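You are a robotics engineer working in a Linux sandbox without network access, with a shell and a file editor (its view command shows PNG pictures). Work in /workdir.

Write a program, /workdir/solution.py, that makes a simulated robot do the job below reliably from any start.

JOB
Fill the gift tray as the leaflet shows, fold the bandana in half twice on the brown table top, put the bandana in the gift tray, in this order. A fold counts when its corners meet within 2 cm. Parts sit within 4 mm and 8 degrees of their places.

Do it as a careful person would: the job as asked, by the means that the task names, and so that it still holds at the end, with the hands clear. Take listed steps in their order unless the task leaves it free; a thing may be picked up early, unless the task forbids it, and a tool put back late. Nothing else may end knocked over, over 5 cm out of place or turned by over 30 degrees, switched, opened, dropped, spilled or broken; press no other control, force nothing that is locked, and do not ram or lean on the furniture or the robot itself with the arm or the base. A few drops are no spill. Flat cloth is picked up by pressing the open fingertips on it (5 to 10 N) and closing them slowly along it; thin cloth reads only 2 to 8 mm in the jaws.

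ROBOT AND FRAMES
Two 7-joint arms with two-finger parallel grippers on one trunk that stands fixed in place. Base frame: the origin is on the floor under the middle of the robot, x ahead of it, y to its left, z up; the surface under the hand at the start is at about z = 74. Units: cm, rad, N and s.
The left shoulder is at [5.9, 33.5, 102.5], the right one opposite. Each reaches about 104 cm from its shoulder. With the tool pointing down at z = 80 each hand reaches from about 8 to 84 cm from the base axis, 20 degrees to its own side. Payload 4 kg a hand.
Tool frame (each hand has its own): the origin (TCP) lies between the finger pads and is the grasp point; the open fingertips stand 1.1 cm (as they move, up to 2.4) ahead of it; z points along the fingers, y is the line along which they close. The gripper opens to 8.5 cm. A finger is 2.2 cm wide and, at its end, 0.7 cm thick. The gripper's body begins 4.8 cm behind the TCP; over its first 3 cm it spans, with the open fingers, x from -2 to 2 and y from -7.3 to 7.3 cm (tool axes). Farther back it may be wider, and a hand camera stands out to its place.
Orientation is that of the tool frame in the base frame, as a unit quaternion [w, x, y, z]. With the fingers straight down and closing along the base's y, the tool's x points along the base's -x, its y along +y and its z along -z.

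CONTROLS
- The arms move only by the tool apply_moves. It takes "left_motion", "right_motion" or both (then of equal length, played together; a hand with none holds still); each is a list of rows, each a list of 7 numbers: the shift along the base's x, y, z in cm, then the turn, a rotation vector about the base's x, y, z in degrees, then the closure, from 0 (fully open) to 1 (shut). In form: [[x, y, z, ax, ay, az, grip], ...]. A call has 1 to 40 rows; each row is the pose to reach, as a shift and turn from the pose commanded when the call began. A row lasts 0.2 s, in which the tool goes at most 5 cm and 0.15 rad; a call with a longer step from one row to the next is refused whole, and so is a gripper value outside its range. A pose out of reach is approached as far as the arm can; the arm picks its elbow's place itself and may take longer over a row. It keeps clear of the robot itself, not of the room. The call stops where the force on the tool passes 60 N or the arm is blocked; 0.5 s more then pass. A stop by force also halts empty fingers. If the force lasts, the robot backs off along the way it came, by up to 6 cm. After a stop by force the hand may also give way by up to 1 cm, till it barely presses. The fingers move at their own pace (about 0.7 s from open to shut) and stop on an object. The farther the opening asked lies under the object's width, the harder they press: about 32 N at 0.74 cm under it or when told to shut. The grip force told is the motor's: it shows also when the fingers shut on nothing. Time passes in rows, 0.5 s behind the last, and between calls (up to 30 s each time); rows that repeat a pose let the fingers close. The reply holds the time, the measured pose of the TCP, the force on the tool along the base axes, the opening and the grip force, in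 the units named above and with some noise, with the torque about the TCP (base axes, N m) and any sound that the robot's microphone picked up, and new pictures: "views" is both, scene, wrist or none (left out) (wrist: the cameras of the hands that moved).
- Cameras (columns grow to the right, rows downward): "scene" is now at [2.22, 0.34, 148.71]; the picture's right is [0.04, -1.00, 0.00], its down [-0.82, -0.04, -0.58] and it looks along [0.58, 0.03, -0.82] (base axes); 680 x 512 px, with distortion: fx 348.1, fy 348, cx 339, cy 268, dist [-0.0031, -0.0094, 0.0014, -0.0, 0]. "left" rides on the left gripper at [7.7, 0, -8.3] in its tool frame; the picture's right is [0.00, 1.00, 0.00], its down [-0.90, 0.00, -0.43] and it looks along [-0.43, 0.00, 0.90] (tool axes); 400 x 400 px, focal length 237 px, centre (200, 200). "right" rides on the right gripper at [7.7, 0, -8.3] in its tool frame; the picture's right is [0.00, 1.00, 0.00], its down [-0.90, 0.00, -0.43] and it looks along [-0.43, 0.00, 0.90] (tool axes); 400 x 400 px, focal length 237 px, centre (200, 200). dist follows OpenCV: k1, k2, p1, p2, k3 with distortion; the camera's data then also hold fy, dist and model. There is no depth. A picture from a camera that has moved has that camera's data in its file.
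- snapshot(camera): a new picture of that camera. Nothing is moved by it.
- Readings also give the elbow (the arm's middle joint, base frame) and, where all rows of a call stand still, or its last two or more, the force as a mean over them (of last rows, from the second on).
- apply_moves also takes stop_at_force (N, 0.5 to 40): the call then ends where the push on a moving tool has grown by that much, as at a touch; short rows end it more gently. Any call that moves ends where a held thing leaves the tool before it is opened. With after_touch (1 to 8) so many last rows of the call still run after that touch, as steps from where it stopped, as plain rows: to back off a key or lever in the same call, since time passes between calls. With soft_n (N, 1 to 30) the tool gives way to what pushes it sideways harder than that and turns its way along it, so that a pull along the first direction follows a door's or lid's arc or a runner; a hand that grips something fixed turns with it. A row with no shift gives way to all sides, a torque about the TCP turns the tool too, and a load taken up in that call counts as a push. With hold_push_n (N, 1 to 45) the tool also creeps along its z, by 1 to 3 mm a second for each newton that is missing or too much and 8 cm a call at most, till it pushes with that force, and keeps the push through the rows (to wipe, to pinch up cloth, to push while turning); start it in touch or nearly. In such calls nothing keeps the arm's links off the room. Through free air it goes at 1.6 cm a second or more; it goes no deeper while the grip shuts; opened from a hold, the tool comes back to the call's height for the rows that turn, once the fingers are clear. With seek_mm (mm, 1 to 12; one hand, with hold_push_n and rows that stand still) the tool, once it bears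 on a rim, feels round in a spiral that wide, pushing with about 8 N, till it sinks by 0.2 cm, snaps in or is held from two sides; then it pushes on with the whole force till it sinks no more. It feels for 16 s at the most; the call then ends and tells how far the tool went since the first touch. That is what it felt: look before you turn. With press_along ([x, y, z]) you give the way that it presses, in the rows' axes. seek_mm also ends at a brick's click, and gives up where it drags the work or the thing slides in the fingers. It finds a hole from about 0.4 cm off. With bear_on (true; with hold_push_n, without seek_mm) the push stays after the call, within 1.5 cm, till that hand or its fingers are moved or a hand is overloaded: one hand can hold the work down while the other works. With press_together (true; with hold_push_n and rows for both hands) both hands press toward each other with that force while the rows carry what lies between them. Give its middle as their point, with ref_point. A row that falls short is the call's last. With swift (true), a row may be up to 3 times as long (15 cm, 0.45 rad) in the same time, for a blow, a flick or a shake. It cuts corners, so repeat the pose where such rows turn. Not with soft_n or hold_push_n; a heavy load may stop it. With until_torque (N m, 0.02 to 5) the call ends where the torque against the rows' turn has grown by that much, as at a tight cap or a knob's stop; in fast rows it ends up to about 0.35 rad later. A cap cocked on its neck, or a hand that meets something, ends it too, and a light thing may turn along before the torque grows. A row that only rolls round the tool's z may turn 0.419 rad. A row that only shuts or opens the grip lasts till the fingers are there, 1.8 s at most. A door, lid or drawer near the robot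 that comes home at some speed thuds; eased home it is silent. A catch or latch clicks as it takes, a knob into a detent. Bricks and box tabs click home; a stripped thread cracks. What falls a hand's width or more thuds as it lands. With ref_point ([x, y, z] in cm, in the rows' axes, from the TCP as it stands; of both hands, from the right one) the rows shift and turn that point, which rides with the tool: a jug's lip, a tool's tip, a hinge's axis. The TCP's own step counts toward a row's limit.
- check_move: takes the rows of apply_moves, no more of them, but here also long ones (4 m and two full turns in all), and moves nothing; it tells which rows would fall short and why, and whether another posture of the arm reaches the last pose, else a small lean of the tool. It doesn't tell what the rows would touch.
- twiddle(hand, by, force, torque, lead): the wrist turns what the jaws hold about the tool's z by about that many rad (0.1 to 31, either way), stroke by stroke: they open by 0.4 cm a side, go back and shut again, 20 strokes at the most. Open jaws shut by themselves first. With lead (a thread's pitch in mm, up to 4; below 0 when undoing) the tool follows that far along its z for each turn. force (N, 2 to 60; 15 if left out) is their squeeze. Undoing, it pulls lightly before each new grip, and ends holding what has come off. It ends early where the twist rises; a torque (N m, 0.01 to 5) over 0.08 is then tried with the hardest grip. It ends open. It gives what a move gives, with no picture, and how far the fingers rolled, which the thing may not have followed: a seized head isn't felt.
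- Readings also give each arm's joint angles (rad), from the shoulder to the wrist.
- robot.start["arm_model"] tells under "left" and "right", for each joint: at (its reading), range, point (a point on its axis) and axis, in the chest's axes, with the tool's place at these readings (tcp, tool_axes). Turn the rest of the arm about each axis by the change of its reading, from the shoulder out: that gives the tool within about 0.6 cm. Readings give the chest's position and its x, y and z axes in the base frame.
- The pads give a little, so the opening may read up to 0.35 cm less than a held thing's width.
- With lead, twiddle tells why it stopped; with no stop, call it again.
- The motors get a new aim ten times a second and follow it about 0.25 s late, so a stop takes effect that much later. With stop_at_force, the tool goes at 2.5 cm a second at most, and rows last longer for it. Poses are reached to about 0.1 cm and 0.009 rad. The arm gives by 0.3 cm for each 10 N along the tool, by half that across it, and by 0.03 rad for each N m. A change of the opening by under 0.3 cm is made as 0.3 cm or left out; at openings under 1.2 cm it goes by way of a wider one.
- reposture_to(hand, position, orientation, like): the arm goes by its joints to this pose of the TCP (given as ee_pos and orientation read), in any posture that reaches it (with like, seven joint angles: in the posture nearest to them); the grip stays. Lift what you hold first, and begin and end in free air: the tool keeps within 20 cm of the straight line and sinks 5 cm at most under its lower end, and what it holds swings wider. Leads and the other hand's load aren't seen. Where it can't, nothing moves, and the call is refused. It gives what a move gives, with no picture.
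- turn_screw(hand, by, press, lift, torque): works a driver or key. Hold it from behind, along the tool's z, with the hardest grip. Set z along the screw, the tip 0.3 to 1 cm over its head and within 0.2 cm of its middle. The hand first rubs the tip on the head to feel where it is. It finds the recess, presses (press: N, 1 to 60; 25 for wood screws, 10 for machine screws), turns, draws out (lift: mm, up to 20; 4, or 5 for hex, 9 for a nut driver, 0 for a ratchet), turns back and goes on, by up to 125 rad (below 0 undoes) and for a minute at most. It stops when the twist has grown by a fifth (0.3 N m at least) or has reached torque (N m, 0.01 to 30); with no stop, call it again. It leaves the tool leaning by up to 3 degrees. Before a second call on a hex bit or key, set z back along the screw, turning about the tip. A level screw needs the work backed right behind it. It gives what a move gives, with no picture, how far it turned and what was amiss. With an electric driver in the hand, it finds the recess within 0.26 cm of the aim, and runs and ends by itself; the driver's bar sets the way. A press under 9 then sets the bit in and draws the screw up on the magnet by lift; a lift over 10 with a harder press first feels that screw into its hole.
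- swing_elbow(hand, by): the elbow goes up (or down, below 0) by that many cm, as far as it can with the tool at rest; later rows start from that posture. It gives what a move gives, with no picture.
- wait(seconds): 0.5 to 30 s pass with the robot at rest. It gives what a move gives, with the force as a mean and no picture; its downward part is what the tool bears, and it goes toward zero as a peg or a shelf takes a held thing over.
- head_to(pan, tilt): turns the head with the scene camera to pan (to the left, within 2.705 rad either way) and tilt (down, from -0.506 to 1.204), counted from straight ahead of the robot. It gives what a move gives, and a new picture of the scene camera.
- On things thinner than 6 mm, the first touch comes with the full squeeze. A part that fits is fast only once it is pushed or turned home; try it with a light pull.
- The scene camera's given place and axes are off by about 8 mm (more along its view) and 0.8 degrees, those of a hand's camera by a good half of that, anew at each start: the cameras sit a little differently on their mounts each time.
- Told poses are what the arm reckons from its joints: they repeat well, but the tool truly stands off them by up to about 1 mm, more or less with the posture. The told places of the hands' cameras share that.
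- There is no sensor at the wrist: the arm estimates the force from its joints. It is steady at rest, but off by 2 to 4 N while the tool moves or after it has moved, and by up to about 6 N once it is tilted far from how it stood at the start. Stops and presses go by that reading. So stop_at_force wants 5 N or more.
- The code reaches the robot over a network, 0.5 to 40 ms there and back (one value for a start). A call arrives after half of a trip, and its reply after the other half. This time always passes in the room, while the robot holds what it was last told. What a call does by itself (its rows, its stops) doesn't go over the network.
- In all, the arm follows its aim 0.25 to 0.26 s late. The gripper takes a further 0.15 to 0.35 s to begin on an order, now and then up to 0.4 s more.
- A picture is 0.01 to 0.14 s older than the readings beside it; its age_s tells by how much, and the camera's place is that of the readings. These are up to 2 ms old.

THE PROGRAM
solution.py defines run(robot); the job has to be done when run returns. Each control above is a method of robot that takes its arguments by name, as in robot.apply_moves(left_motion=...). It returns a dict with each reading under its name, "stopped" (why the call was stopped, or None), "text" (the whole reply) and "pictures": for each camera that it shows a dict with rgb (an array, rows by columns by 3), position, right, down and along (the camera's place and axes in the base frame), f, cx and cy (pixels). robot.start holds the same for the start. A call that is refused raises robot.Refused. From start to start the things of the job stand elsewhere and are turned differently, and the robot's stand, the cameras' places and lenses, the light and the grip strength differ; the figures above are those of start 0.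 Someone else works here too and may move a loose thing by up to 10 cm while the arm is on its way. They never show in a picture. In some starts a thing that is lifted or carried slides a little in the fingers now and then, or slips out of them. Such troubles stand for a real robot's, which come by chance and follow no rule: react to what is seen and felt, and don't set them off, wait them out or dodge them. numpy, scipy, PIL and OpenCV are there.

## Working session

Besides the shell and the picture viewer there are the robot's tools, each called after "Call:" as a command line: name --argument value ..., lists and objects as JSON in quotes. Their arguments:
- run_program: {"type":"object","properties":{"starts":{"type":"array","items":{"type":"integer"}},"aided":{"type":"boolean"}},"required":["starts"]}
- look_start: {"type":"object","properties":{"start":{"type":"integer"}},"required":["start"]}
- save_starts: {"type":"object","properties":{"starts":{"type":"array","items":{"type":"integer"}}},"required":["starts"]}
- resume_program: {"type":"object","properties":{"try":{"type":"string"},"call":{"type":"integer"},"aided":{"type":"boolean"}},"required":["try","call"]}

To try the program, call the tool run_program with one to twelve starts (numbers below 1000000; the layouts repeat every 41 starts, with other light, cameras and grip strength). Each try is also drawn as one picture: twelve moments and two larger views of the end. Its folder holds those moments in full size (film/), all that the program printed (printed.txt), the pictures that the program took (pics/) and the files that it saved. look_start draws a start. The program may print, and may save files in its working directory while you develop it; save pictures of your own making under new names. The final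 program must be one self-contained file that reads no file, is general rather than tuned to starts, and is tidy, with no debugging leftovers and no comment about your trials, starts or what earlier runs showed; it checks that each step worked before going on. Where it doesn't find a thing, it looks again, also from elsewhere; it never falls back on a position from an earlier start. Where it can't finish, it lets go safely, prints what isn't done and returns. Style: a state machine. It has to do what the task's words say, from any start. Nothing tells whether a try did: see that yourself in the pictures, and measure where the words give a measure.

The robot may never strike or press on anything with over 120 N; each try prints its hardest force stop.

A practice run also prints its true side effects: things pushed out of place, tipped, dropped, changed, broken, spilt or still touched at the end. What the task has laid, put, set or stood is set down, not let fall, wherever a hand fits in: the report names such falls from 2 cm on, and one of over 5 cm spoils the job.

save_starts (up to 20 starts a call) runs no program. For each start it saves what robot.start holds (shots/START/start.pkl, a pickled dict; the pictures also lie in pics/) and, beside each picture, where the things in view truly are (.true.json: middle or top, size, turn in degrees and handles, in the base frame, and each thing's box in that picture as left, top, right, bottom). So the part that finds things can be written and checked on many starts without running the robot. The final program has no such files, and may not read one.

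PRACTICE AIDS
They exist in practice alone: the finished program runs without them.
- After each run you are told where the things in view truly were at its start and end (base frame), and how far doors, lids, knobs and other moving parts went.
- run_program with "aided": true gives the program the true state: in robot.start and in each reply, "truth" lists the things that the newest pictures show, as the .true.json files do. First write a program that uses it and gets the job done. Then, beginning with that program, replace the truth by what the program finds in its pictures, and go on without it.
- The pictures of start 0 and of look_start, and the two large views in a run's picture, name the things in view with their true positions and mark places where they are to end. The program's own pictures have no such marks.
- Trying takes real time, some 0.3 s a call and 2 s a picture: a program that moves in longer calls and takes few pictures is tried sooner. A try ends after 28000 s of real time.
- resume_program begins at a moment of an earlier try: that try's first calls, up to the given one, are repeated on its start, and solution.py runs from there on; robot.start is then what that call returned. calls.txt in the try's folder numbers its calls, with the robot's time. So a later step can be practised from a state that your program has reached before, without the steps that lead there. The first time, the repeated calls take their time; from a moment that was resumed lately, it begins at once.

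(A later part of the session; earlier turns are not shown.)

```bash
cd /workdir; ls; wc -l src/* dev/*; cat src/g_cloth.py
```

```text
__pycache__
dev
pics
runs
shots
solution.py
src
start0
tmp
   165 src/a_geom.py
    62 src/b_things.py
   314 src/c_vision.py
   183 src/d_motion.py
   259 src/e_scene.py
   382 src/f_parts.py
   283 src/g_cloth.py
    33 dev/base0.py
    66 dev/base1.py
    79 dev/base2.py
     1 dev/build.sh
   197 dev/c_lib.py
    93 dev/cl1.py
    55 dev/colstat.py
    58 dev/e_cloth.py
    28 dev/e_parts.py
     4 dev/e_survey.py
     9 dev/ed.py
    23 dev/kin0.py
    72 dev/meas.py
    14 dev/mont.py
    16 dev/ov.py
    23 dev/replay.py
     8 dev/show.py
    14 dev/slides.py
    10 dev/snaps.py
     9 dev/state.py
     7 dev/truth.py
    19 dev/vz.py
    60 dev/wrap.py
  2546 total


# ---------------------------------------------------------------- handling the bandana

class Outline:
    """The bandana as one picture shows it lying at about the level z: its border, its four corners and its area."""

    def __init__(self, view, z):
        self.view, self.z = view, z
        borders = cv2.findContours(view.cloth().astype(np.uint8), cv2.RETR_EXTERNAL, cv2.CHAIN_APPROX_NONE)[0]
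        pixels = max(borders, key=cv2.contourArea, default=np.zeros((1, 1, 2), int))[:, 0]
        self.border = view.ground(pixels, z)
        flat = self.border[:, :2].astype(np.float32)
        self.area, self.corners = cv2.contourArea(flat), at_level(cv2.boxPoints(cv2.minAreaRect(flat)), z)
        hidden = view.cover({})[pixels[:, 1], pixels[:, 0]] | ~view.inside(pixels, 2)
        self.whole = self.area > 60 and hidden.mean() < .02
        for band in (2, 1) if self.whole else ():
            self.corners = np.array([self.corner(*np.roll(self.corners, -k, 0)[[0, 1, 3]], band) for k in range(4)])
        self.middle = self.corners.mean(0)

    def corner(self, point, one, other, band):
        """Where the two stretches of the border cross that run from about this point toward its two neighbours."""
        lines = []
        for end in (one, other):
            along, aside, _ = frame(*point, heading(end - point)).inv(self.border).T
            near = (along > 1) & (along < .45 * norm(end - point)) & (np.abs(aside) < band)
            if near.sum() < 8:
                return point
            dx, dy, x, y = cv2.fitLine(self.border[near, :2].astype(np.float32), cv2.DIST_L1, 0, .01, .01).ravel()
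            lines.append((-dy, dx, dx * y - dy * x))
        return at_height(np.linalg.lstsq(np.array(lines)[:, :2], np.array(lines)[:, 2], rcond=None)[0], self.z)

    def halving(self, toward):
        """The frame of the middle line that runs across this heading, and the size along and across that heading."""
        sides = np.roll(self.corners, -1, 0) - self.corners
        a, b, c, d = np.roll(self.corners, -np.argmax(sides @ towards(toward)), 0)
        across = (c + d - a - b) / 2
        return frame(*self.middle[:2], TABLE, nearest_turn(heading(across) + 90, toward, 180)), vec(norm(b + c - a - d) / 2, norm(across))

    def unmoved_in(self, view):
        """Whether a later picture shows the pattern in the same place."""
        points = self.middle + np.array(list(itertools.product(*[np.arange(-22, 22, .4)] * 2, [0])))
        points = points[view.sees(points, {}) & self.view.sees(points, {}) & (norm(points - view.eye.p, axis=1) < 26)]
        then, now = (v.sample(v.project(points)[None], v.colour['teal'].astype(np.float32))[0] for v in (self.view, view))
        print('  unmoved', len(points), np.corrcoef(then, now)[0, 1], np.abs(then - now).mean())  #D
        return np.corrcoef(then, now)[0, 1] > .6


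class Crease:
    """A fold line in the fingers, and the way that it is to take.

    hands tells for each hand its place along the line, its lean along it and the side that it faces. A waypoint is
    the x, y and z of the fingertips' middle, the heading in which the line leads, and how far the fingers tilt back."""

    def __init__(self, body, hands, opening, take, lift, lay):
        self.body, self.hands, self.opening = body, hands, opening
        self.take, self.lift, self.lay = vec(*take), np.array(lift, float), np.array(lay, float)

    def tool(self, hand, waypoint, opening):
        place, lean, side = self.hands[hand]
        line = frame(*waypoint[:4]).shifted(1.1 * abs(np.sin(np.radians(lean))) * UP)
        axes = line.R @ turn((0, waypoint[4], 0)) @ turn((lean, 0, 0)) @ turn((0, 0, 90 * side)) @ FINGERS_DOWN
        return Frame(line((0, place, 0)) - axes[:, 2] * tip_reach(opening), axes)

    def ways(self, waypoints, opening=0., step=None):
        """Each hand's stances at the waypoints, or at every step between them."""
        if step:
            counts = [int(max(norm((b - a)[:3]) / step, np.abs((b - a)[3:]).max() / 5)) + 2 for a, b in zip(waypoints, waypoints[1:])]
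            waypoints = np.vstack([np.linspace(a, b, n)[1:] for a, b, n in zip(waypoints, waypoints[1:], counts)])
        ways = {}
        for hand in self.hands:
            yaw = self.body.arms[hand].stance(self.tool(hand, self.take, 0), 0).yaw - self.take[3]
            ways[hand] = [Stance.of(self.tool(hand, waypoint, opening), yaw + waypoint[3], opening) for waypoint in waypoints]
        return ways

    def strain(self):
        """How awkward the way is for the arms; without end where one can't reach or would come too near the trunk."""
        cost = 0
        for hand, waypoint in itertools.product(self.hands, [self.take, self.lift[-1], *self.lay]):
            arm, tool = self.body.arms[hand], self.tool(hand, waypoint, 0)
            span, twist = arm.span(tool), self.ways([waypoint])[hand][0].yaw - arm.bearing(tool.p) - 180
            if not ARM_SPAN[0] + 3 < span < ARM_SPAN[1] or norm(tool((0, 0, -WRIST_TO_TCP))[:2]) < 27 or abs(twist) > 170:
                return np.inf
            cost += (max(span - 64, 40 - span, 0) / 8) ** 2 + (twist / 170) ** 4 + (self.hands[hand][1] / 40) ** 2
        return cost


def draping(end, length, tilts, drag, brush=8.):
    """The waypoints by which a hanging length of cloth brushes the table, so that it trails, is laid and is drawn taut."""
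    run = length - 1.7 + drag
    steps = ((run + brush, length + 1.8, tilts[0]), (run, length - 1.2, tilts[0]), (drag, 1, tilts[1]), (0, 1, tilts[1]))
    return [(*(end[:2] - back * towards(end[2])[:2]), TABLE + height, end[2], tilt) for back, height, tilt in steps]


class Folder:
    """Folds the bandana by lifting its middle line and laying it down trailing, and carries it by its last crease."""

    def __init__(self, body, scene):
        self.body, self.scene = body, scene
        self.place, self.leading = scene.cloth_middle, 180.     # where it lies, and the heading of its last crease

    def outline(self, layers):
        """Looks at the bandana from above, from place after place until one picture shows all of it."""
        for further, spin in ((0, 0), (5, 0), (10, 30), (10, -90), (16, 90)):
            yaw = nearest_turn(self.leading - self.body.arms['right'].bearing(self.place), 180, 180 if layers == 2 else 90)
            view = self.scene.look(at_height(self.place, TABLE), {1: 40, 2: 24, 4: 20}[layers] + further, yaw + spin)
            outline = Outline(view, self.scene.floor(self.place[None]).item() + .12 * layers)
            print('  outline', outline.whole, round(outline.area), outline.corners[:, :2].ravel())  #D
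            if outline.area > 60:
                self.place = outline.middle
            if outline.whole:
                return outline
        raise Trouble('the bandana is not to be seen whole')

    def free_ends(self, ideal, headings, run, width):
        """Places and headings (x, y, heading) to which the cloth can be laid over bare table, the best first."""
        scene, ends = self.scene, []
        swept = np.array([(x, y, 1) for x in np.linspace(-run, 4, 7) for y in np.linspace(-width / 2, width / 2, 7)])
        for x, y, toward in itertools.product(range(36, 76, 3), range(-24, 33, 4), headings):
            points = frame(x, y, TABLE, toward)(swept)
            if scene.on_table(points[[0, 6, -7, -1]]) and scene.clearance(points) > 2.9:
                ends.append(vec(x, y, toward))
        return sorted(ends, key=ideal)

    def clears(self, crease, length, width, *ignored):
        """Whether the hands, and the cloth while it hangs from them, keep off the things all along the way."""
        fingers = np.vstack(hand_points(2))
        way = np.vstack([np.linspace(a, b, 4) for a, b in zip([crease.lift[-1], *crease.lay], crease.lay)])
        hanging = np.array([(x, y, z) for x in (-2, 2) for y in np.linspace(-width / 2, width / 2, 7) for z in (-length - 1, -length / 2)])
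        return (all(self.scene.clearance(crease.tool(hand, waypoint, 0)(fingers), *ignored) > 1 for hand in crease.hands for waypoint in way)
                and all(self.scene.clearance(frame(*waypoint[:4])(hanging)) > .5 for waypoint in way[:4]))

    def easiest(self, creases, length, width, *ignored):
        """Of the creases, each with a cost, the best that the arms can carry through; None if there is none."""
        ranked = sorted(((cost + crease.strain(), crease) for cost, crease in creases), key=lambda entry: entry[0])
        for cost, crease in ranked[:60]:
            ways = crease.ways(np.vstack([crease.take + (0, 0, 10, 0, 0), crease.take, crease.lift, crease.lay]), step=8)
            ways = {hand: self.scene.way(self.body.stance(hand), way[0]) + way for hand, way in ways.items()}
            if cost < np.inf and self.clears(crease, length, width, *ignored) and all(self.body.can_go(*entry) for entry in ways.items()):
                print('  crease', round(cost, 1), crease.hands, crease.take, crease.lay[0], crease.lay[-1])  #D
                return crease
        return None

    def carry(self, crease, waypoints, step, opening=0., rest=0):
        stopped = self.body.go(crease.ways(waypoints, opening, step), rest=rest)
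        if stopped:
            raise Trouble(f'the bandana could not be carried on: {stopped}')

    def hover(self, crease, outline):
        """Brings the open hands over the line. False if the bandana has been moved meanwhile."""
        for hand, (stance,) in crease.ways([crease.take + (0, 0, 5, 0, 0)], crease.opening).items():
            self.scene.travel(hand, stance, rest=0)
        return outline.unmoved_in(self.body.view('right'))

    def pinch(self, crease, closing, push, least):
        """Presses the open fingertips on the cloth and shuts them along the waypoints closing. Tells if they hold enough."""
        body, rows = self.body, {hand: [] for hand in crease.hands}
        body.go(crease.ways([closing[0] + (0, 0, .8, 0, 0)], crease.opening), step=2)
        moved()  #D
        for waypoint, opening in zip(closing, np.linspace(crease.opening, 0, len(closing))):
            for hand, (stance,) in crease.ways([waypoint], opening).items():
                rows[hand].append(body.arms[hand].braced(stance, push))
        ease = crease.ways([closing[-1] + (0, 0, .3, 0, 0)])
        body.send({hand: [way[0].but(by=.03 * push * UP)] + way[:1] * 3 + way[1:] + way[-1:] * 2 + ease[hand] * 2 for hand, way in rows.items()}, {})
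        moved(crease)  #D
        return all(body.width(hand) > least for hand in crease.hands)

    def let_go(self, crease, waypoint, opening, onward=0.):
        """Opens the fingers, and draws them off the crease the way that they lean."""
        lifted = waypoint + (0, 0, opening / 2 * abs(np.sin(np.radians(waypoint[4]))), 0, 0)
        ways = crease.ways([lifted], opening)
        self.body.go(ways)
        self.body.go({hand: [s.but(by=-4 * s.tool.R[:, 2] + onward * towards(waypoint[3]) + k * 4 * UP) for k in (0, 1)]
                      for hand, (s,) in ways.items()}, step=2.5)

    def lift_and_lay(self, crease, least):
        """Lifts what the fingers have pinched and lays it down. False if it wasn't held, and has been left as it was."""
        low = crease.take + (crease.lift[0] - crease.take) * 3.5 / (crease.lift[0] - crease.take)[2]
        self.carry(crease, [crease.take, low], 1.5, rest=1)
        print('  low', [self.body.width(hand) for hand in crease.hands])  #D
        if not all(self.body.width(hand) > least for hand in crease.hands):
            self.carry(crease, [low, crease.take + (0, 0, .7, 0, 0)], 1.5)
            return False
        self.carry(crease, [low, *crease.lift, crease.lay[0]], 2, rest=3)
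        probe('hang', crease.lay[0][3])  #D
        self.carry(crease, crease.lay, 1.5)
        probe('laid', crease.lay[-1][3])  #D
        return True

    def fold(self, crease, outline, push, least):
        """Makes one fold. False if the bandana still lies as it did, to be tried again."""
        if not self.hover(crease, outline):
            return False
        laid = self.pinch(crease, [crease.take] * P['n'], push, least[0]) and self.lift_and_lay(crease, least[1])
        self.let_go(crease, crease.lay[-1] if laid else crease.take + (0, 0, .7, 0, 0), 2.4)
        if laid:
            self.leading = crease.lay[-1][3]
            self.place = at_height(crease.lay[-1], TABLE) - 6 * towards(self.leading)
        return laid

    def draw_nearer(self, line, width):
        """The left hand presses on the bandana's right side and draws it toward the right hand."""
        start, shift = vec(*line((0, width / 2 - 4, .1)), heading(line.R[:, 0]), 0), np.r_[9 * line.R[:, 1], 0, 0]
        creases = [(0, Crease(self.body, {'left': (0, lean, side)}, 7, start, [start + (0, 0, 5, 0, 0)], [start + shift + (0, 0, 2, 0, 0)]))
                   for lean in (0, 15, 30) for side in (1, -1)]
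        crease = self.easiest(creases, 0, 0)
        if crease is None:
            raise Trouble('the bandana is out of reach')
        rows = crease.ways([start + (0, 0, .6, 0, 0) + shift * t for t in np.clip(np.linspace(-.3, 1, 14), 0, 1)], crease.opening)
        self.scene.travel('left', rows['left'][0].but(by=2 * UP))
        self.body.move('left', rows['left'][0])
        self.body.send(rows, {'hold_push_n': 5, 'press_along': [0, 0, -1]})
        self.place = self.place + shift[:3]

    def first_fold(self, attempt):
        """Both hands take the middle line near its ends, and lay the bandana toward the robot."""
        outline = self.outline(1)
        line, (_, width) = outline.halving(180)
        opening = P['w1'] + attempt / 2
        take, length, creases = vec(*line((P['d1'], 0, .1)), heading(line.R[:, 0]) % 360, 0), (CLOTH_SIDE - opening) / 2, []

        def ideal(end):
            return (norm(end[:2] - (48, 4)) / 12) ** 2 + ((end[2] - 180) / 20) ** 2

        for end, tilt, left, right in itertools.product(self.free_ends(ideal, (165, 180, 195), 24, 35)[:12], (15, 30), (0, 15), (0, -15, -30)):
            hands = {'left': (5 - width / 2, left, 1), 'right': (width / 2 - 5, right, -1)}
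            lay = draping(end, length, (tilt, P['t1']), P['g1'])
            creases.append((ideal(end), Crease(self.body, hands, opening, take, [(*take[:2], lay[0][2], take[3], tilt)], lay)))
        crease = self.easiest(creases, length, width)
        if crease is None:
            self.draw_nearer(line, width)
        laid = crease is not None and self.fold(crease, outline, 8, (.12, .12))
        self.scene.park('left')
        return laid

    def second_fold(self, attempt):
        """The right hand takes both layers in the middle, and lays them toward its shoulder."""
        outline, arm = self.outline(2), self.body.arms['right']
        opening, creases = min(P['w2'] + attempt / 2, 8), []
        length = (CLOTH_SIDE - opening) / 2 + 1.7

        def ideal(end):
            return ((norm(end[:2] - arm.shoulder[:2]) - 57) / 10) ** 2 + ((end[2] - arm.bearing(at_height(end, 0)) - 180) / 50) ** 2

        ends = self.free_ends(ideal, range(165, 286, 20), 24, 20)[:15]
        for end, toward, tilt, lean, side in itertools.product(ends, (90, -90), (15, 30), (0, 15, -15), (1, -1)):
            line = outline.halving(self.leading + toward)[0]
            take = vec(*line((P['d2'], 0, .2)) + P['a2'] * towards(self.leading), nearest_turn(heading(line.R[:, 0]), end[2]), 0)
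            lay = draping(end, length, (tilt, P['t2']), P['g2'])
            creases.append((ideal(end), Crease(self.body, {'right': (0, lean, side)}, opening, take, [(*take[:2], lay[0][2], take[3], tilt)], lay)))
        crease = self.easiest(creases, length, CLOTH_SIDE / 2)
        if crease is None:
            raise Trouble('there is no room for the second fold')
        return self.fold(crease, outline, P['p2'], (.26, .26))

    def stow(self, attempt):
        """One finger pins the folded bandana while the other gathers its crease; it is drawn in over a wall of the tray."""
        outline, tray = self.outline(4), self.scene.placed[self.scene.tray]
        line, (size, width) = outline.halving(self.leading)
        held, opening, creases = P['in3'], P['in3'] + 1.2, []
        length = size - held
        closing = [vec(*line((size / 2 - held + w / 2, 0, .3)), heading(line.R[:, 0]), np.degrees(np.arcsin(min(.35 / (w + .35), .35))))
                   for w in np.linspace(opening, 0, 8)]
        for entry, winding, tilt, lean, side in itertools.product((0, 90, 180), (0, 360, -360), (0, 20, -20, 35), (0, 15, -15, 30, -30), (1, -1)):
            take = closing[-1]
            bed = tray @ frame(0, BED_Y, TRAY_WALL, entry)
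            toward = nearest_turn(heading(bed.R[:, 0]), take[3]) + winding
            lift = [(*line((size / 2 - held - length * (1 - np.cos(a)), 0, .3 + (length + 1.5) * np.sin(a))), take[3], take[4]) for a in np.radians((25, 50, 70, 90))]
            lift.append((*lift[-1][:2], TABLE + length + 10, take[3], tilt))
            end = length - size / 2 + .5
            lay = [(*bed((x, 0, z)), toward, t) for x, z, t in ((-15, length + 9, tilt), (-15, length + 1, tilt), (-7, length, tilt),
                                                               (end - 4, 4, P['t3']), (end, 1, P['t3']))]
            creases.append((abs(tilt) / 30, Crease(self.body, {'right': (0, lean, side)}, opening, take, lift, lay)))
        crease = self.easiest(creases, length, width)
        if crease is None:
            raise Trouble('there is no way into the tray')
        if not self.hover(crease, outline):
            return False
        laid = self.pinch(crease, closing, P['p3'], .33) and self.lift_and_lay(crease, .26)
        self.let_go(crease, crease.lay[-1] if laid else crease.take + (0, 0, .7, 0, 0), 2.6, 2)
        if laid:
            self.place, self.leading = tray((0, BED_Y, 0)), crease.lay[-1][3]
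        return laid
```

```bash
cd /workdir; cat src/d_motion.py; cat dev/wrap.py; cat dev/e_cloth.py
```

```text
# ---------------------------------------------------------------- moving

HANDS, WIDE_OPEN = ('left', 'right'), 8.5
FINGERS_DOWN = np.diag([-1., 1., -1.])
WRIST_TO_TCP, ARM_SPAN = 30.95, (28., 71.5)        # the span from shoulder to wrist in which the arm works well


class Trouble(Exception):
    """A step that did not work."""


class Stance:
    """A tool pose as its TCP, its yaw (counted on past a full turn) and the lean of the fingers, with the opening."""

    def __init__(self, p, yaw, lean=(0, 0), opening=WIDE_OPEN):
        self.p, self.yaw, self.lean, self.opening = vec(*p), float(yaw), vec(*lean[:2]), opening

    @classmethod
    def of(cls, tool, near_yaw, opening):
        fingers = tool.R[:, 2]
        lean = level(fingers) * angle_between(fingers, -UP)
        upright = turn(np.cross(lean, UP)).T @ tool.R @ FINGERS_DOWN
        return cls(tool.p, nearest_turn(heading(upright[:, 0]), near_yaw), lean, opening)

    @classmethod
    def by_tips(cls, tips, yaw, lean, opening):
        stance = cls(tips, yaw, lean, opening)
        return stance.but(by=-stance.tool.R[:, 2] * tip_reach(opening))

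    @property
    def tool(self):
        return Frame(self.p, turn((self.lean[1], -self.lean[0], 0)) @ turn((0, 0, self.yaw)) @ FINGERS_DOWN)

    def but(self, by=(0, 0, 0), z=None, opening=None):
        p = self.p + by
        return Stance(p if z is None else at_height(p, z), self.yaw, self.lean, self.opening if opening is None else opening)

    def mix(self, other, t):
        return Stance(self.p + (other.p - self.p) * t, self.yaw + (other.yaw - self.yaw) * t,
                      self.lean + (other.lean - self.lean) * t, self.opening + (other.opening - self.opening) * t)

    def steps_to(self, other, step):
        turning = np.hypot(other.yaw - self.yaw, 1.3 * norm(other.lean - self.lean))
        return max(1, int(np.ceil(max(norm(other.p - self.p) / step, turning / min(8, 3 + 4 * step)) - 1e-6)))


class Arm:
    """The kinematics of one arm, to try a way in thought before going it."""

    def __init__(self, start, hand):
        model, chest = start['arm_model'][hand], Frame(start['chest position'], np.array(start['chest axes']).T)
        self.zero, self.range = vec(*model['at']), np.array(model['range'])
        self.pivots, self.axes = chest(model['point']), [unit(chest.R @ axis) for axis in model['axis']]
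        self.tool = chest @ Frame(model['tcp'], Rotation.from_matrix(np.array(model['tool_axes']).T).as_matrix())
        self.shoulder = vec(5.9, 33.5 if hand == 'left' else -33.5, 102.5)

    def bearing(self, p):
        return heading(p - self.shoulder)

    def span(self, tool):
        return norm(tool.p - WRIST_TO_TCP * tool.R[:, 2] - self.shoulder)

    def stance(self, tool, opening):
        """The stance of this tool pose that keeps the last joint nearest to its middle."""
        return Stance.of(tool, self.bearing(tool.p) + 180, opening)

    def braced(self, stance, push):
        """The stance to ask for so that the arm, which gives up and outward, takes this one under a downward push."""
        outward = level(stance.p - self.shoulder) * push
        return Stance(stance.p - .024 * outward - .075 * push * UP, stance.yaw, stance.lean - .05 * outward[:2], stance.opening)

    def forward(self, q):
        R, shift, pivots, axes = np.eye(3), np.zeros(3), [], []
        for pivot, axis, angle in zip(self.pivots, self.axes, q - self.zero):
            pivots.append(R @ pivot + shift)
            axes.append(R @ axis)
            R = R @ cv2.Rodrigues(axis * angle)[0]
            shift = pivots[-1] - R @ pivot
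        p = R @ self.tool.p + shift
        return p, R @ self.tool.R, np.vstack([np.cross(axes, p - np.array(pivots)).T, 30 * np.array(axes).T])

    def follow(self, q, stances):
        """The joint angles at the end of a way through these stances; None where the arm can't go it."""
        q = vec(*q)
        slack = np.minimum(np.minimum(q - self.range[:, 0], self.range[:, 1] - q) - .03, .08)
        for a, b in zip(stances, stances[1:]):
            n = int(np.ceil(a.steps_to(b, 5) / 2))
            for goal in (a.mix(b, (k + 1) / n).tool for k in range(n)):
                for _ in range(10):
                    p, R, J = self.forward(q)
                    miss = np.r_[goal.p - p, 30 * cv2.Rodrigues(goal.R @ R.T)[0].ravel()]
                    if norm(miss) < .15:
                        break
                    q += J.T @ np.linalg.solve(J @ J.T + .5 * np.eye(6), miss * min(1, 6 / norm(miss)))
                else:
                    return None
                if (q < self.range[:, 0] + slack).any() or (q > self.range[:, 1] - slack).any():
                    return None
        return q


class Body:
    """The robot: its arms, its cameras and its latest readings."""

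    def __init__(self, robot):
        self.robot, self.reading = robot, robot.start
        self.arms = {hand: Arm(robot.start, hand) for hand in HANDS}
        self.cameras = {name: Camera() for name in HANDS + ('scene',)}
        self.asked = {hand: WIDE_OPEN for hand in HANDS}

    def joints(self, hand):
        return self.reading[hand + '_joint angles']

    def width(self, hand):
        return self.reading[hand + '_gripper_width']

    def holds(self, hand):
        return self.reading[hand + '_grasp_force'] > 3 and self.width(hand) > .12

    def tool(self, hand):
        w, x, y, z = self.reading[hand + '_orientation']
        return Frame(self.reading[hand + '_ee_pos'], Rotation.from_quat([x, y, z, w]).as_matrix())

    def stance(self, hand):
        tool, roll = self.tool(hand), np.degrees(self.joints(hand)[6]) * (1 if hand == 'right' else -1)
        return Stance.of(tool, self.arms[hand].bearing(tool.p) + 180 + roll, self.asked[hand])

    def can_go(self, hand, way):
        return self.arms[hand].follow(self.joints(hand), [self.stance(hand)] + way) is not None

    def view(self, name):
        self.reading = {**self.reading, **self.robot.snapshot(camera=name)}
        picture, camera = self.reading['pictures'][name], self.cameras[name]
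        if name in HANDS:
            return View(picture, camera, self.tool(name), self.width(name))
        return View(picture, camera, limbs=np.vstack([self.limbs(hand) for hand in HANDS]))

    def limbs(self, hand):
        """Points along an arm, from the trunk to the hand."""
        shoulder, tool = self.arms[hand].shoulder, self.tool(hand)
        joints = [shoulder * (0, .3, 1), shoulder, self.reading[hand + '_elbow'], tool((0, 0, -WRIST_TO_TCP)), tool((0, 0, -5))]
        return np.vstack([np.linspace(a, b, 12) for a, b in zip(joints, joints[1:])])

    def go(self, ways, step=4.5, rest=0, **options):
        """Takes each hand through its list of stances, all in step. Tells why the move was stopped, or None."""
        rows, last = {hand: [] for hand in ways}, {hand: self.stance(hand) for hand in ways}
        for goals in zip(*ways.values()):
            n = max(last[hand].steps_to(goal, step) for hand, goal in zip(ways, goals))
            for hand, goal in zip(ways, goals):
                rows[hand] += [last[hand].mix(goal, (k + 1) / n) for k in range(n)]
                last[hand] = goal
        rows = {hand: rows[hand] + [last[hand]] * rest for hand in ways}
        while any(rows.values()):
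            now = {hand: self.stance(hand) for hand in ways}
            n = min(sum(1 for _ in itertools.takewhile(lambda s: abs(s.yaw - now[hand].yaw) < 160, rows[hand][:40])) for hand in ways)
            stopped = self.send({hand: rows[hand][:n] for hand in ways}, options)
            if stopped:
                return stopped
            if not options and any(norm(self.tool(hand).p - rows[hand][n - 1].p) > 1.5 for hand in ways):
                return 'the arm fell short'
            rows = {hand: rows[hand][n:] for hand in ways}
        return None

    def send(self, rows, options):
        motions = {}
        for hand, stances in rows.items():
            tool = self.tool(hand)
            motions[hand + '_motion'] = [[*(s.p - tool.p).tolist(), *turn_of(s.tool.R @ tool.R.T).tolist(),
                                          float(np.clip(1 - s.opening / WIDE_OPEN, 0, 1))] for s in stances]
            self.asked[hand] = stances[-1].opening
        self.reading = self.robot.apply_moves(**motions, **options)
        return self.reading['stopped']

    def move(self, hand, *way, **settings):
        """A move through free air, which has to arrive."""
        stopped = self.go({hand: way}, **settings)
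        if stopped:
            raise Trouble(f'the {hand} hand was stopped: {stopped}')

    def grip(self, hand, opening):
        return self.go({hand: [self.stance(hand).but(opening=opening)]})


# ---- development only
import pickle, time, traceback, sys
np.set_printoptions(precision=2, suppress=True, linewidth=200)
NM={'gift tray':'tray','divider bar':'divider','velvet insert':'insert','hand cream pot':'pot','gold scarf ring':'gold ring','silver scarf ring':'silver ring','leaflet':'leaflet','bandana':'bandana',**{c+' miniature':c for c in POCKET_X}}
class Logged:
    def __init__(s, robot):
        s.r=robot; s.log=[]; s.truth={}; s.start=robot.start; s.Refused=robot.Refused; s.n=0; s.f=open('calls.log','w'); s.keep('start',{},robot.start); s.t0=time.time()
    def keep(s,name,kw,rep):
        for t in rep.get('truth',[]):
            if 'top' not in t: s.truth[NM.get(t['name'],t['name'])]=t
        r=dict(rep); r['pictures']={k:{**p,'rgb':cv2.imencode('.png',np.asarray(p['rgb']))[1]} for k,p in rep.get('pictures',{}).items()}
        s.log.append((name,kw,r))
    def __getattr__(s,name):
        def call(**kw):
            rep=getattr(s.r,name)(**kw); s.keep(name,kw,rep); s.n+=1
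            line=f"{s.n} {name[:5]} t{rep.get('time_s',0):.1f} r{time.time()-s.t0:.0f} "+' '.join(f'{k}={v}' for k,v in kw.items() if 'motion' not in k)
            for h in HANDS:
                if h+'_motion' in kw: line+=f" {h[0]}[{len(kw[h+'_motion'])}] {np.array(rep[h+'_ee_pos'])} F{rep[h+'_force']} w{rep[h+'_gripper_width']} g{rep[h+'_grasp_force']} q{np.round(rep[h+'_joint angles'],1)[[2,5,6]]}"
            s.f.write(line+' '+str(rep.get('stopped') or '')[:90]+'\n'); s.f.flush()
            return rep
        return call
class Tee:
    def __init__(s,f): s.f=f; s.o=sys.stdout
    def write(s,t): s.f.write(t)
    def flush(s): s.f.flush()
def compare(scene,truth):
    for t,p in scene.placed.items():
        if t.name in truth and t.name!='leaflet':
            u=truth[t.name]; per=360/len(t.spins)
            print('  err',t.name,(p.p[:2]-u['centre'][:2]),round((heading(p.R[:,0])-u['yaw']+per/2)%per-per/2,1) if per>20 else '')
_run=globals().get('run')
def run(robot):
    global LOG
    LOG=Logged(robot); out=sys.stdout; sys.stdout=Tee(LOG.f); end='ok'
    try: (globals().get('exp') or _run)(LOG)
    except Exception: end=traceback.format_exc().strip().split('\n')[-1][-200:]; traceback.print_exc(file=sys.stdout)
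    finally:
        sys.stdout=out; pickle.dump(LOG.log,open('log.pkl','wb')); LOG.f.close()
        print(end[:100]); print('\n'.join(l for l in open('calls.log').read().split('\n') if l.startswith('!'))[-900:])
P=dict(wait=6,n=9,g1=0,g2=4,sag=.05,w1=4,d1=0,t1=30,w2=6.5,d2=0,a2=0,p2=30,t2=50,in3=5.5,p3=10,t3=8)
def fm(v): return ' '.join('%.1f'%x for x in v)
def probe(tag,crease=0):
    """truth of the bandana's corners: along the heading from them to the cloth's middle"""
    if 'truth' not in LOG.start and 'bandana' not in LOG.truth: return
    LOG.snapshot(camera='scene' if tag=='hang' else 'right'); t=LOG.truth['bandana']; c=np.array(t['own_corners']); d=norm(c[:,None]-c[None],axis=2)
    order=np.argsort(c[:,2]); w=[[r for _,_,r in LOG.log if 'left_gripper_width' in r][-1][h+'_gripper_width'] for h in HANDS]
    if d.max()>20:
        pairs=sorted([(d[i,j],i,j) for i in range(4) for j in range(i)])[:2]
        print('!',tag,'pairs',*['%.1f(%s)'%(x,fm(c[i]-c[j])) for x,i,j in pairs],'top',t['top_z'],*[x for x in w if x<2])
    else: q=(c-c.mean(0))@frame(yaw=crease+180).R; print('!',tag,'%.1f'%d.max(),'al',fm(q[:,0]),'sd',fm(q[:,1]),*(['z',fm(q[:,2])] if np.ptp(q[:,2])>.6 else []),'top',t['top_z'],*[x for x in w if x<2])
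def moved(crease=None):
    global BEFORE
    if 'truth' not in LOG.start and 'bandana' not in LOG.truth: return
    LOG.snapshot(camera='right'); c=np.array(LOG.truth['bandana']['own_corners'])
    if crease is None: BEFORE=c; return
    r=[r for _,_,r in LOG.log if 'left_gripper_width' in r][-1]; w,x,y,z=r['right_orientation']; R=Rotation.from_quat([x,y,z,w]).as_matrix(); d=towards(crease.take[3])
    a,b=(BEFORE-crease.take[:3])@d,(c-crease.take[:3])@d
    print('! pinch at',fm(a),'in',fm(np.abs(a)-np.abs(b)),'tilt %.2f'%np.degrees(R[:,2]@d),'w',*[r[h+'_gripper_width'] for h in crease.hands])
import os,json,fcntl
def job():
    with open('/workdir/tmp/queue.txt','r+') as f:
        fcntl.flock(f,fcntl.LOCK_EX); L=f.read().strip().split('\n'); f.seek(0); f.truncate(); f.write('\n'.join(L[1:]))
    print('! job',L[0]); return L[0]
def setup(robot):
    if 'arm_model' not in robot.start: robot.start={**robot.start,'arm_model':pickle.load(open('/workdir/shots/0/start.pkl','rb'))['arm_model']}
    global body,scene,RB
    RB=robot; body=Body(robot); scene=Scene(body)
    for h in HANDS: body.asked[h]=0 if body.holds(h) else min(8.5,body.width(h))
def state(s):
    global F
    st=pickle.load(open(f'/workdir/tmp/state_{s}.pkl','rb'))
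    for n,(m,c,b) in st['cams'].items(): k=body.cameras[n]; k.mount,k.calibrated,k.brown=m,c,b
    scene.placed[scene.leaflet]=Frame(*st['leaflet']); t=st['truth']['gift tray']; scene.placed[scene.tray]=frame(*t['centre'][:2],TABLE,t['yaw'])
    scene.cloth_middle=at_height(np.mean(st['truth']['bandana']['own_corners'],0),TABLE); lp=scene.placed[scene.leaflet].p
    scene.table=cv2.convexHull(np.vstack([st['table'][:,0],lp[:2],(lp[0],scene.cloth_middle[1])]).astype(np.float32))
    for n in PARTS: h=scene.things[SEATS[n].host]; scene.placed[scene.things[n]]=scene.placed[h]@SEATS[n].pose; scene.hosts[scene.things[n]]=h
    if 'bandana' not in RB.truth: RB.truth['bandana']=st['truth']['bandana']
    F=Folder(body,scene)
def rep(step,layers):
    for k in range(4):
        if step(k): break
        print('! again')
    probe(step.__name__,F.leading)
def cloth(a=0,b=3):
    for step,layers in ((F.first_fold,2),(F.second_fold,4),(F.stow,4))[a:b]: rep(step,layers)
def exp(robot):
    setup(robot); exec(job(),globals())
def at(place,leading): F.place,F.leading=vec(*place,TABLE),leading
def only_pinch(**kw):
    state(3); at((58,4),180); P.update(kw); F.lift_and_lay=F.let_go=lambda *a:1/0; F.second_fold(0)
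def corners(): body.view('right'); return np.array(RB.truth['bandana']['own_corners'])
def cyc(push,n=8,w0=6,a=7.7,d=0,roll=0,pitch=0,back=6):
    c=corners(); S,T=(c[1]+c[2])/2,(c[0]+c[3])/2; f=level(T-S); e=np.cross(f,UP); m=at_height((S+T)/2,TABLE+.2)-e*a+f*d
    Y=nearest_turn(heading(f)-90,180,180); arm=body.arms['right']
    def st(w,p): return arm.braced(Stance.by_tips(m-UP*(.03*p-1.1*abs(np.sin(np.radians(pitch)))),Y,(f*roll+e*pitch),w),p)
    body.move('right',st(w0,0).but(by=1*UP)); body.send(dict(right=[st(w0,0),st(w0,push),st(w0,push)]),{}); F0=body.reading['right_force'][2]
    body.send(dict(right=[st(w,push) for w in np.linspace(w0,0,n+1)[1:]]+[st(0,push)]*2),{}); F1=body.reading['right_force'][2]; w=body.width('right'); c1=corners()
    body.send(dict(right=[st(w,push) for w in np.linspace(0,w0+.5,back+1)[1:]]+[st(w0+.5,push)]*2+[st(w0+.5,0).but(by=UP)]),{}); c2=corners()
    i=(c-c1)@f*np.sign((c-m)@f); j=(c-c2)@f*np.sign((c-m)@f)
    print('!',(push,n,w0,a,d),'F%.0f %.0f'%(F0,F1),w,'in',fm(i),'rest',fm(j))
def squeeze(s,spin=0):
    st={h:body.stance(h) for h in HANDS}; e=level(st['left'].p-st['right'].p)
    body.go({h:[Stance(x.p-e*k*s/2,x.yaw+k*spin,x.lean,0)] for (h,x),k in zip(st.items(),(1,-1))},step=.4); probe('squeezed')
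    st={h:body.stance(h) for h in HANDS}
    body.go({h:[x.but(opening=2.4,by=.5*UP)] for h,x in st.items()}); body.go({h:[x.but(opening=2.4,by=-4*x.tool.R[:,2]+k*4*UP) for k in (0,1)] for h,x in st.items()},step=2.5); scene.park('left'); probe('fold1')
def f2(b=2,**kw): state(3); at((58,4),180); P.update(kw); cloth(1,b)
def close_test():
    state(3); out=[]
    for far,hd in (('left',270),('left',225),('left',180),('right',90),('right',135)):
        for gap,l0,l1 in ((11.3,15,15),(11.3,10,10),(11.3,5,5),(9,15,15),(9,10,10)):
            cr=Crease(body,{'left':(-gap/2,l0,1),'right':(gap/2,-l1,-1)},6,(55,2,84,hd,0),[],[]); W=cr.ways([cr.take],6)
            m={}
            for h,(s,) in W.items():
                t=body.tool(h); mid=body.stance(h).mix(s.but(by=12*level(s.p-cr.take[:3])),.5); rows=[mid,s.but(by=12*level(s.p-cr.take[:3])),s]
                m[h+'_motion']=[[*(x.p-t.p).tolist(),*turn_of(x.tool.R@t.R.T).tolist(),.3] for x in rows]
            r=RB.r.check_move(**m); print(hd,gap,l0,l1,{k:v for k,v in r.items() if k!='pictures'})
```

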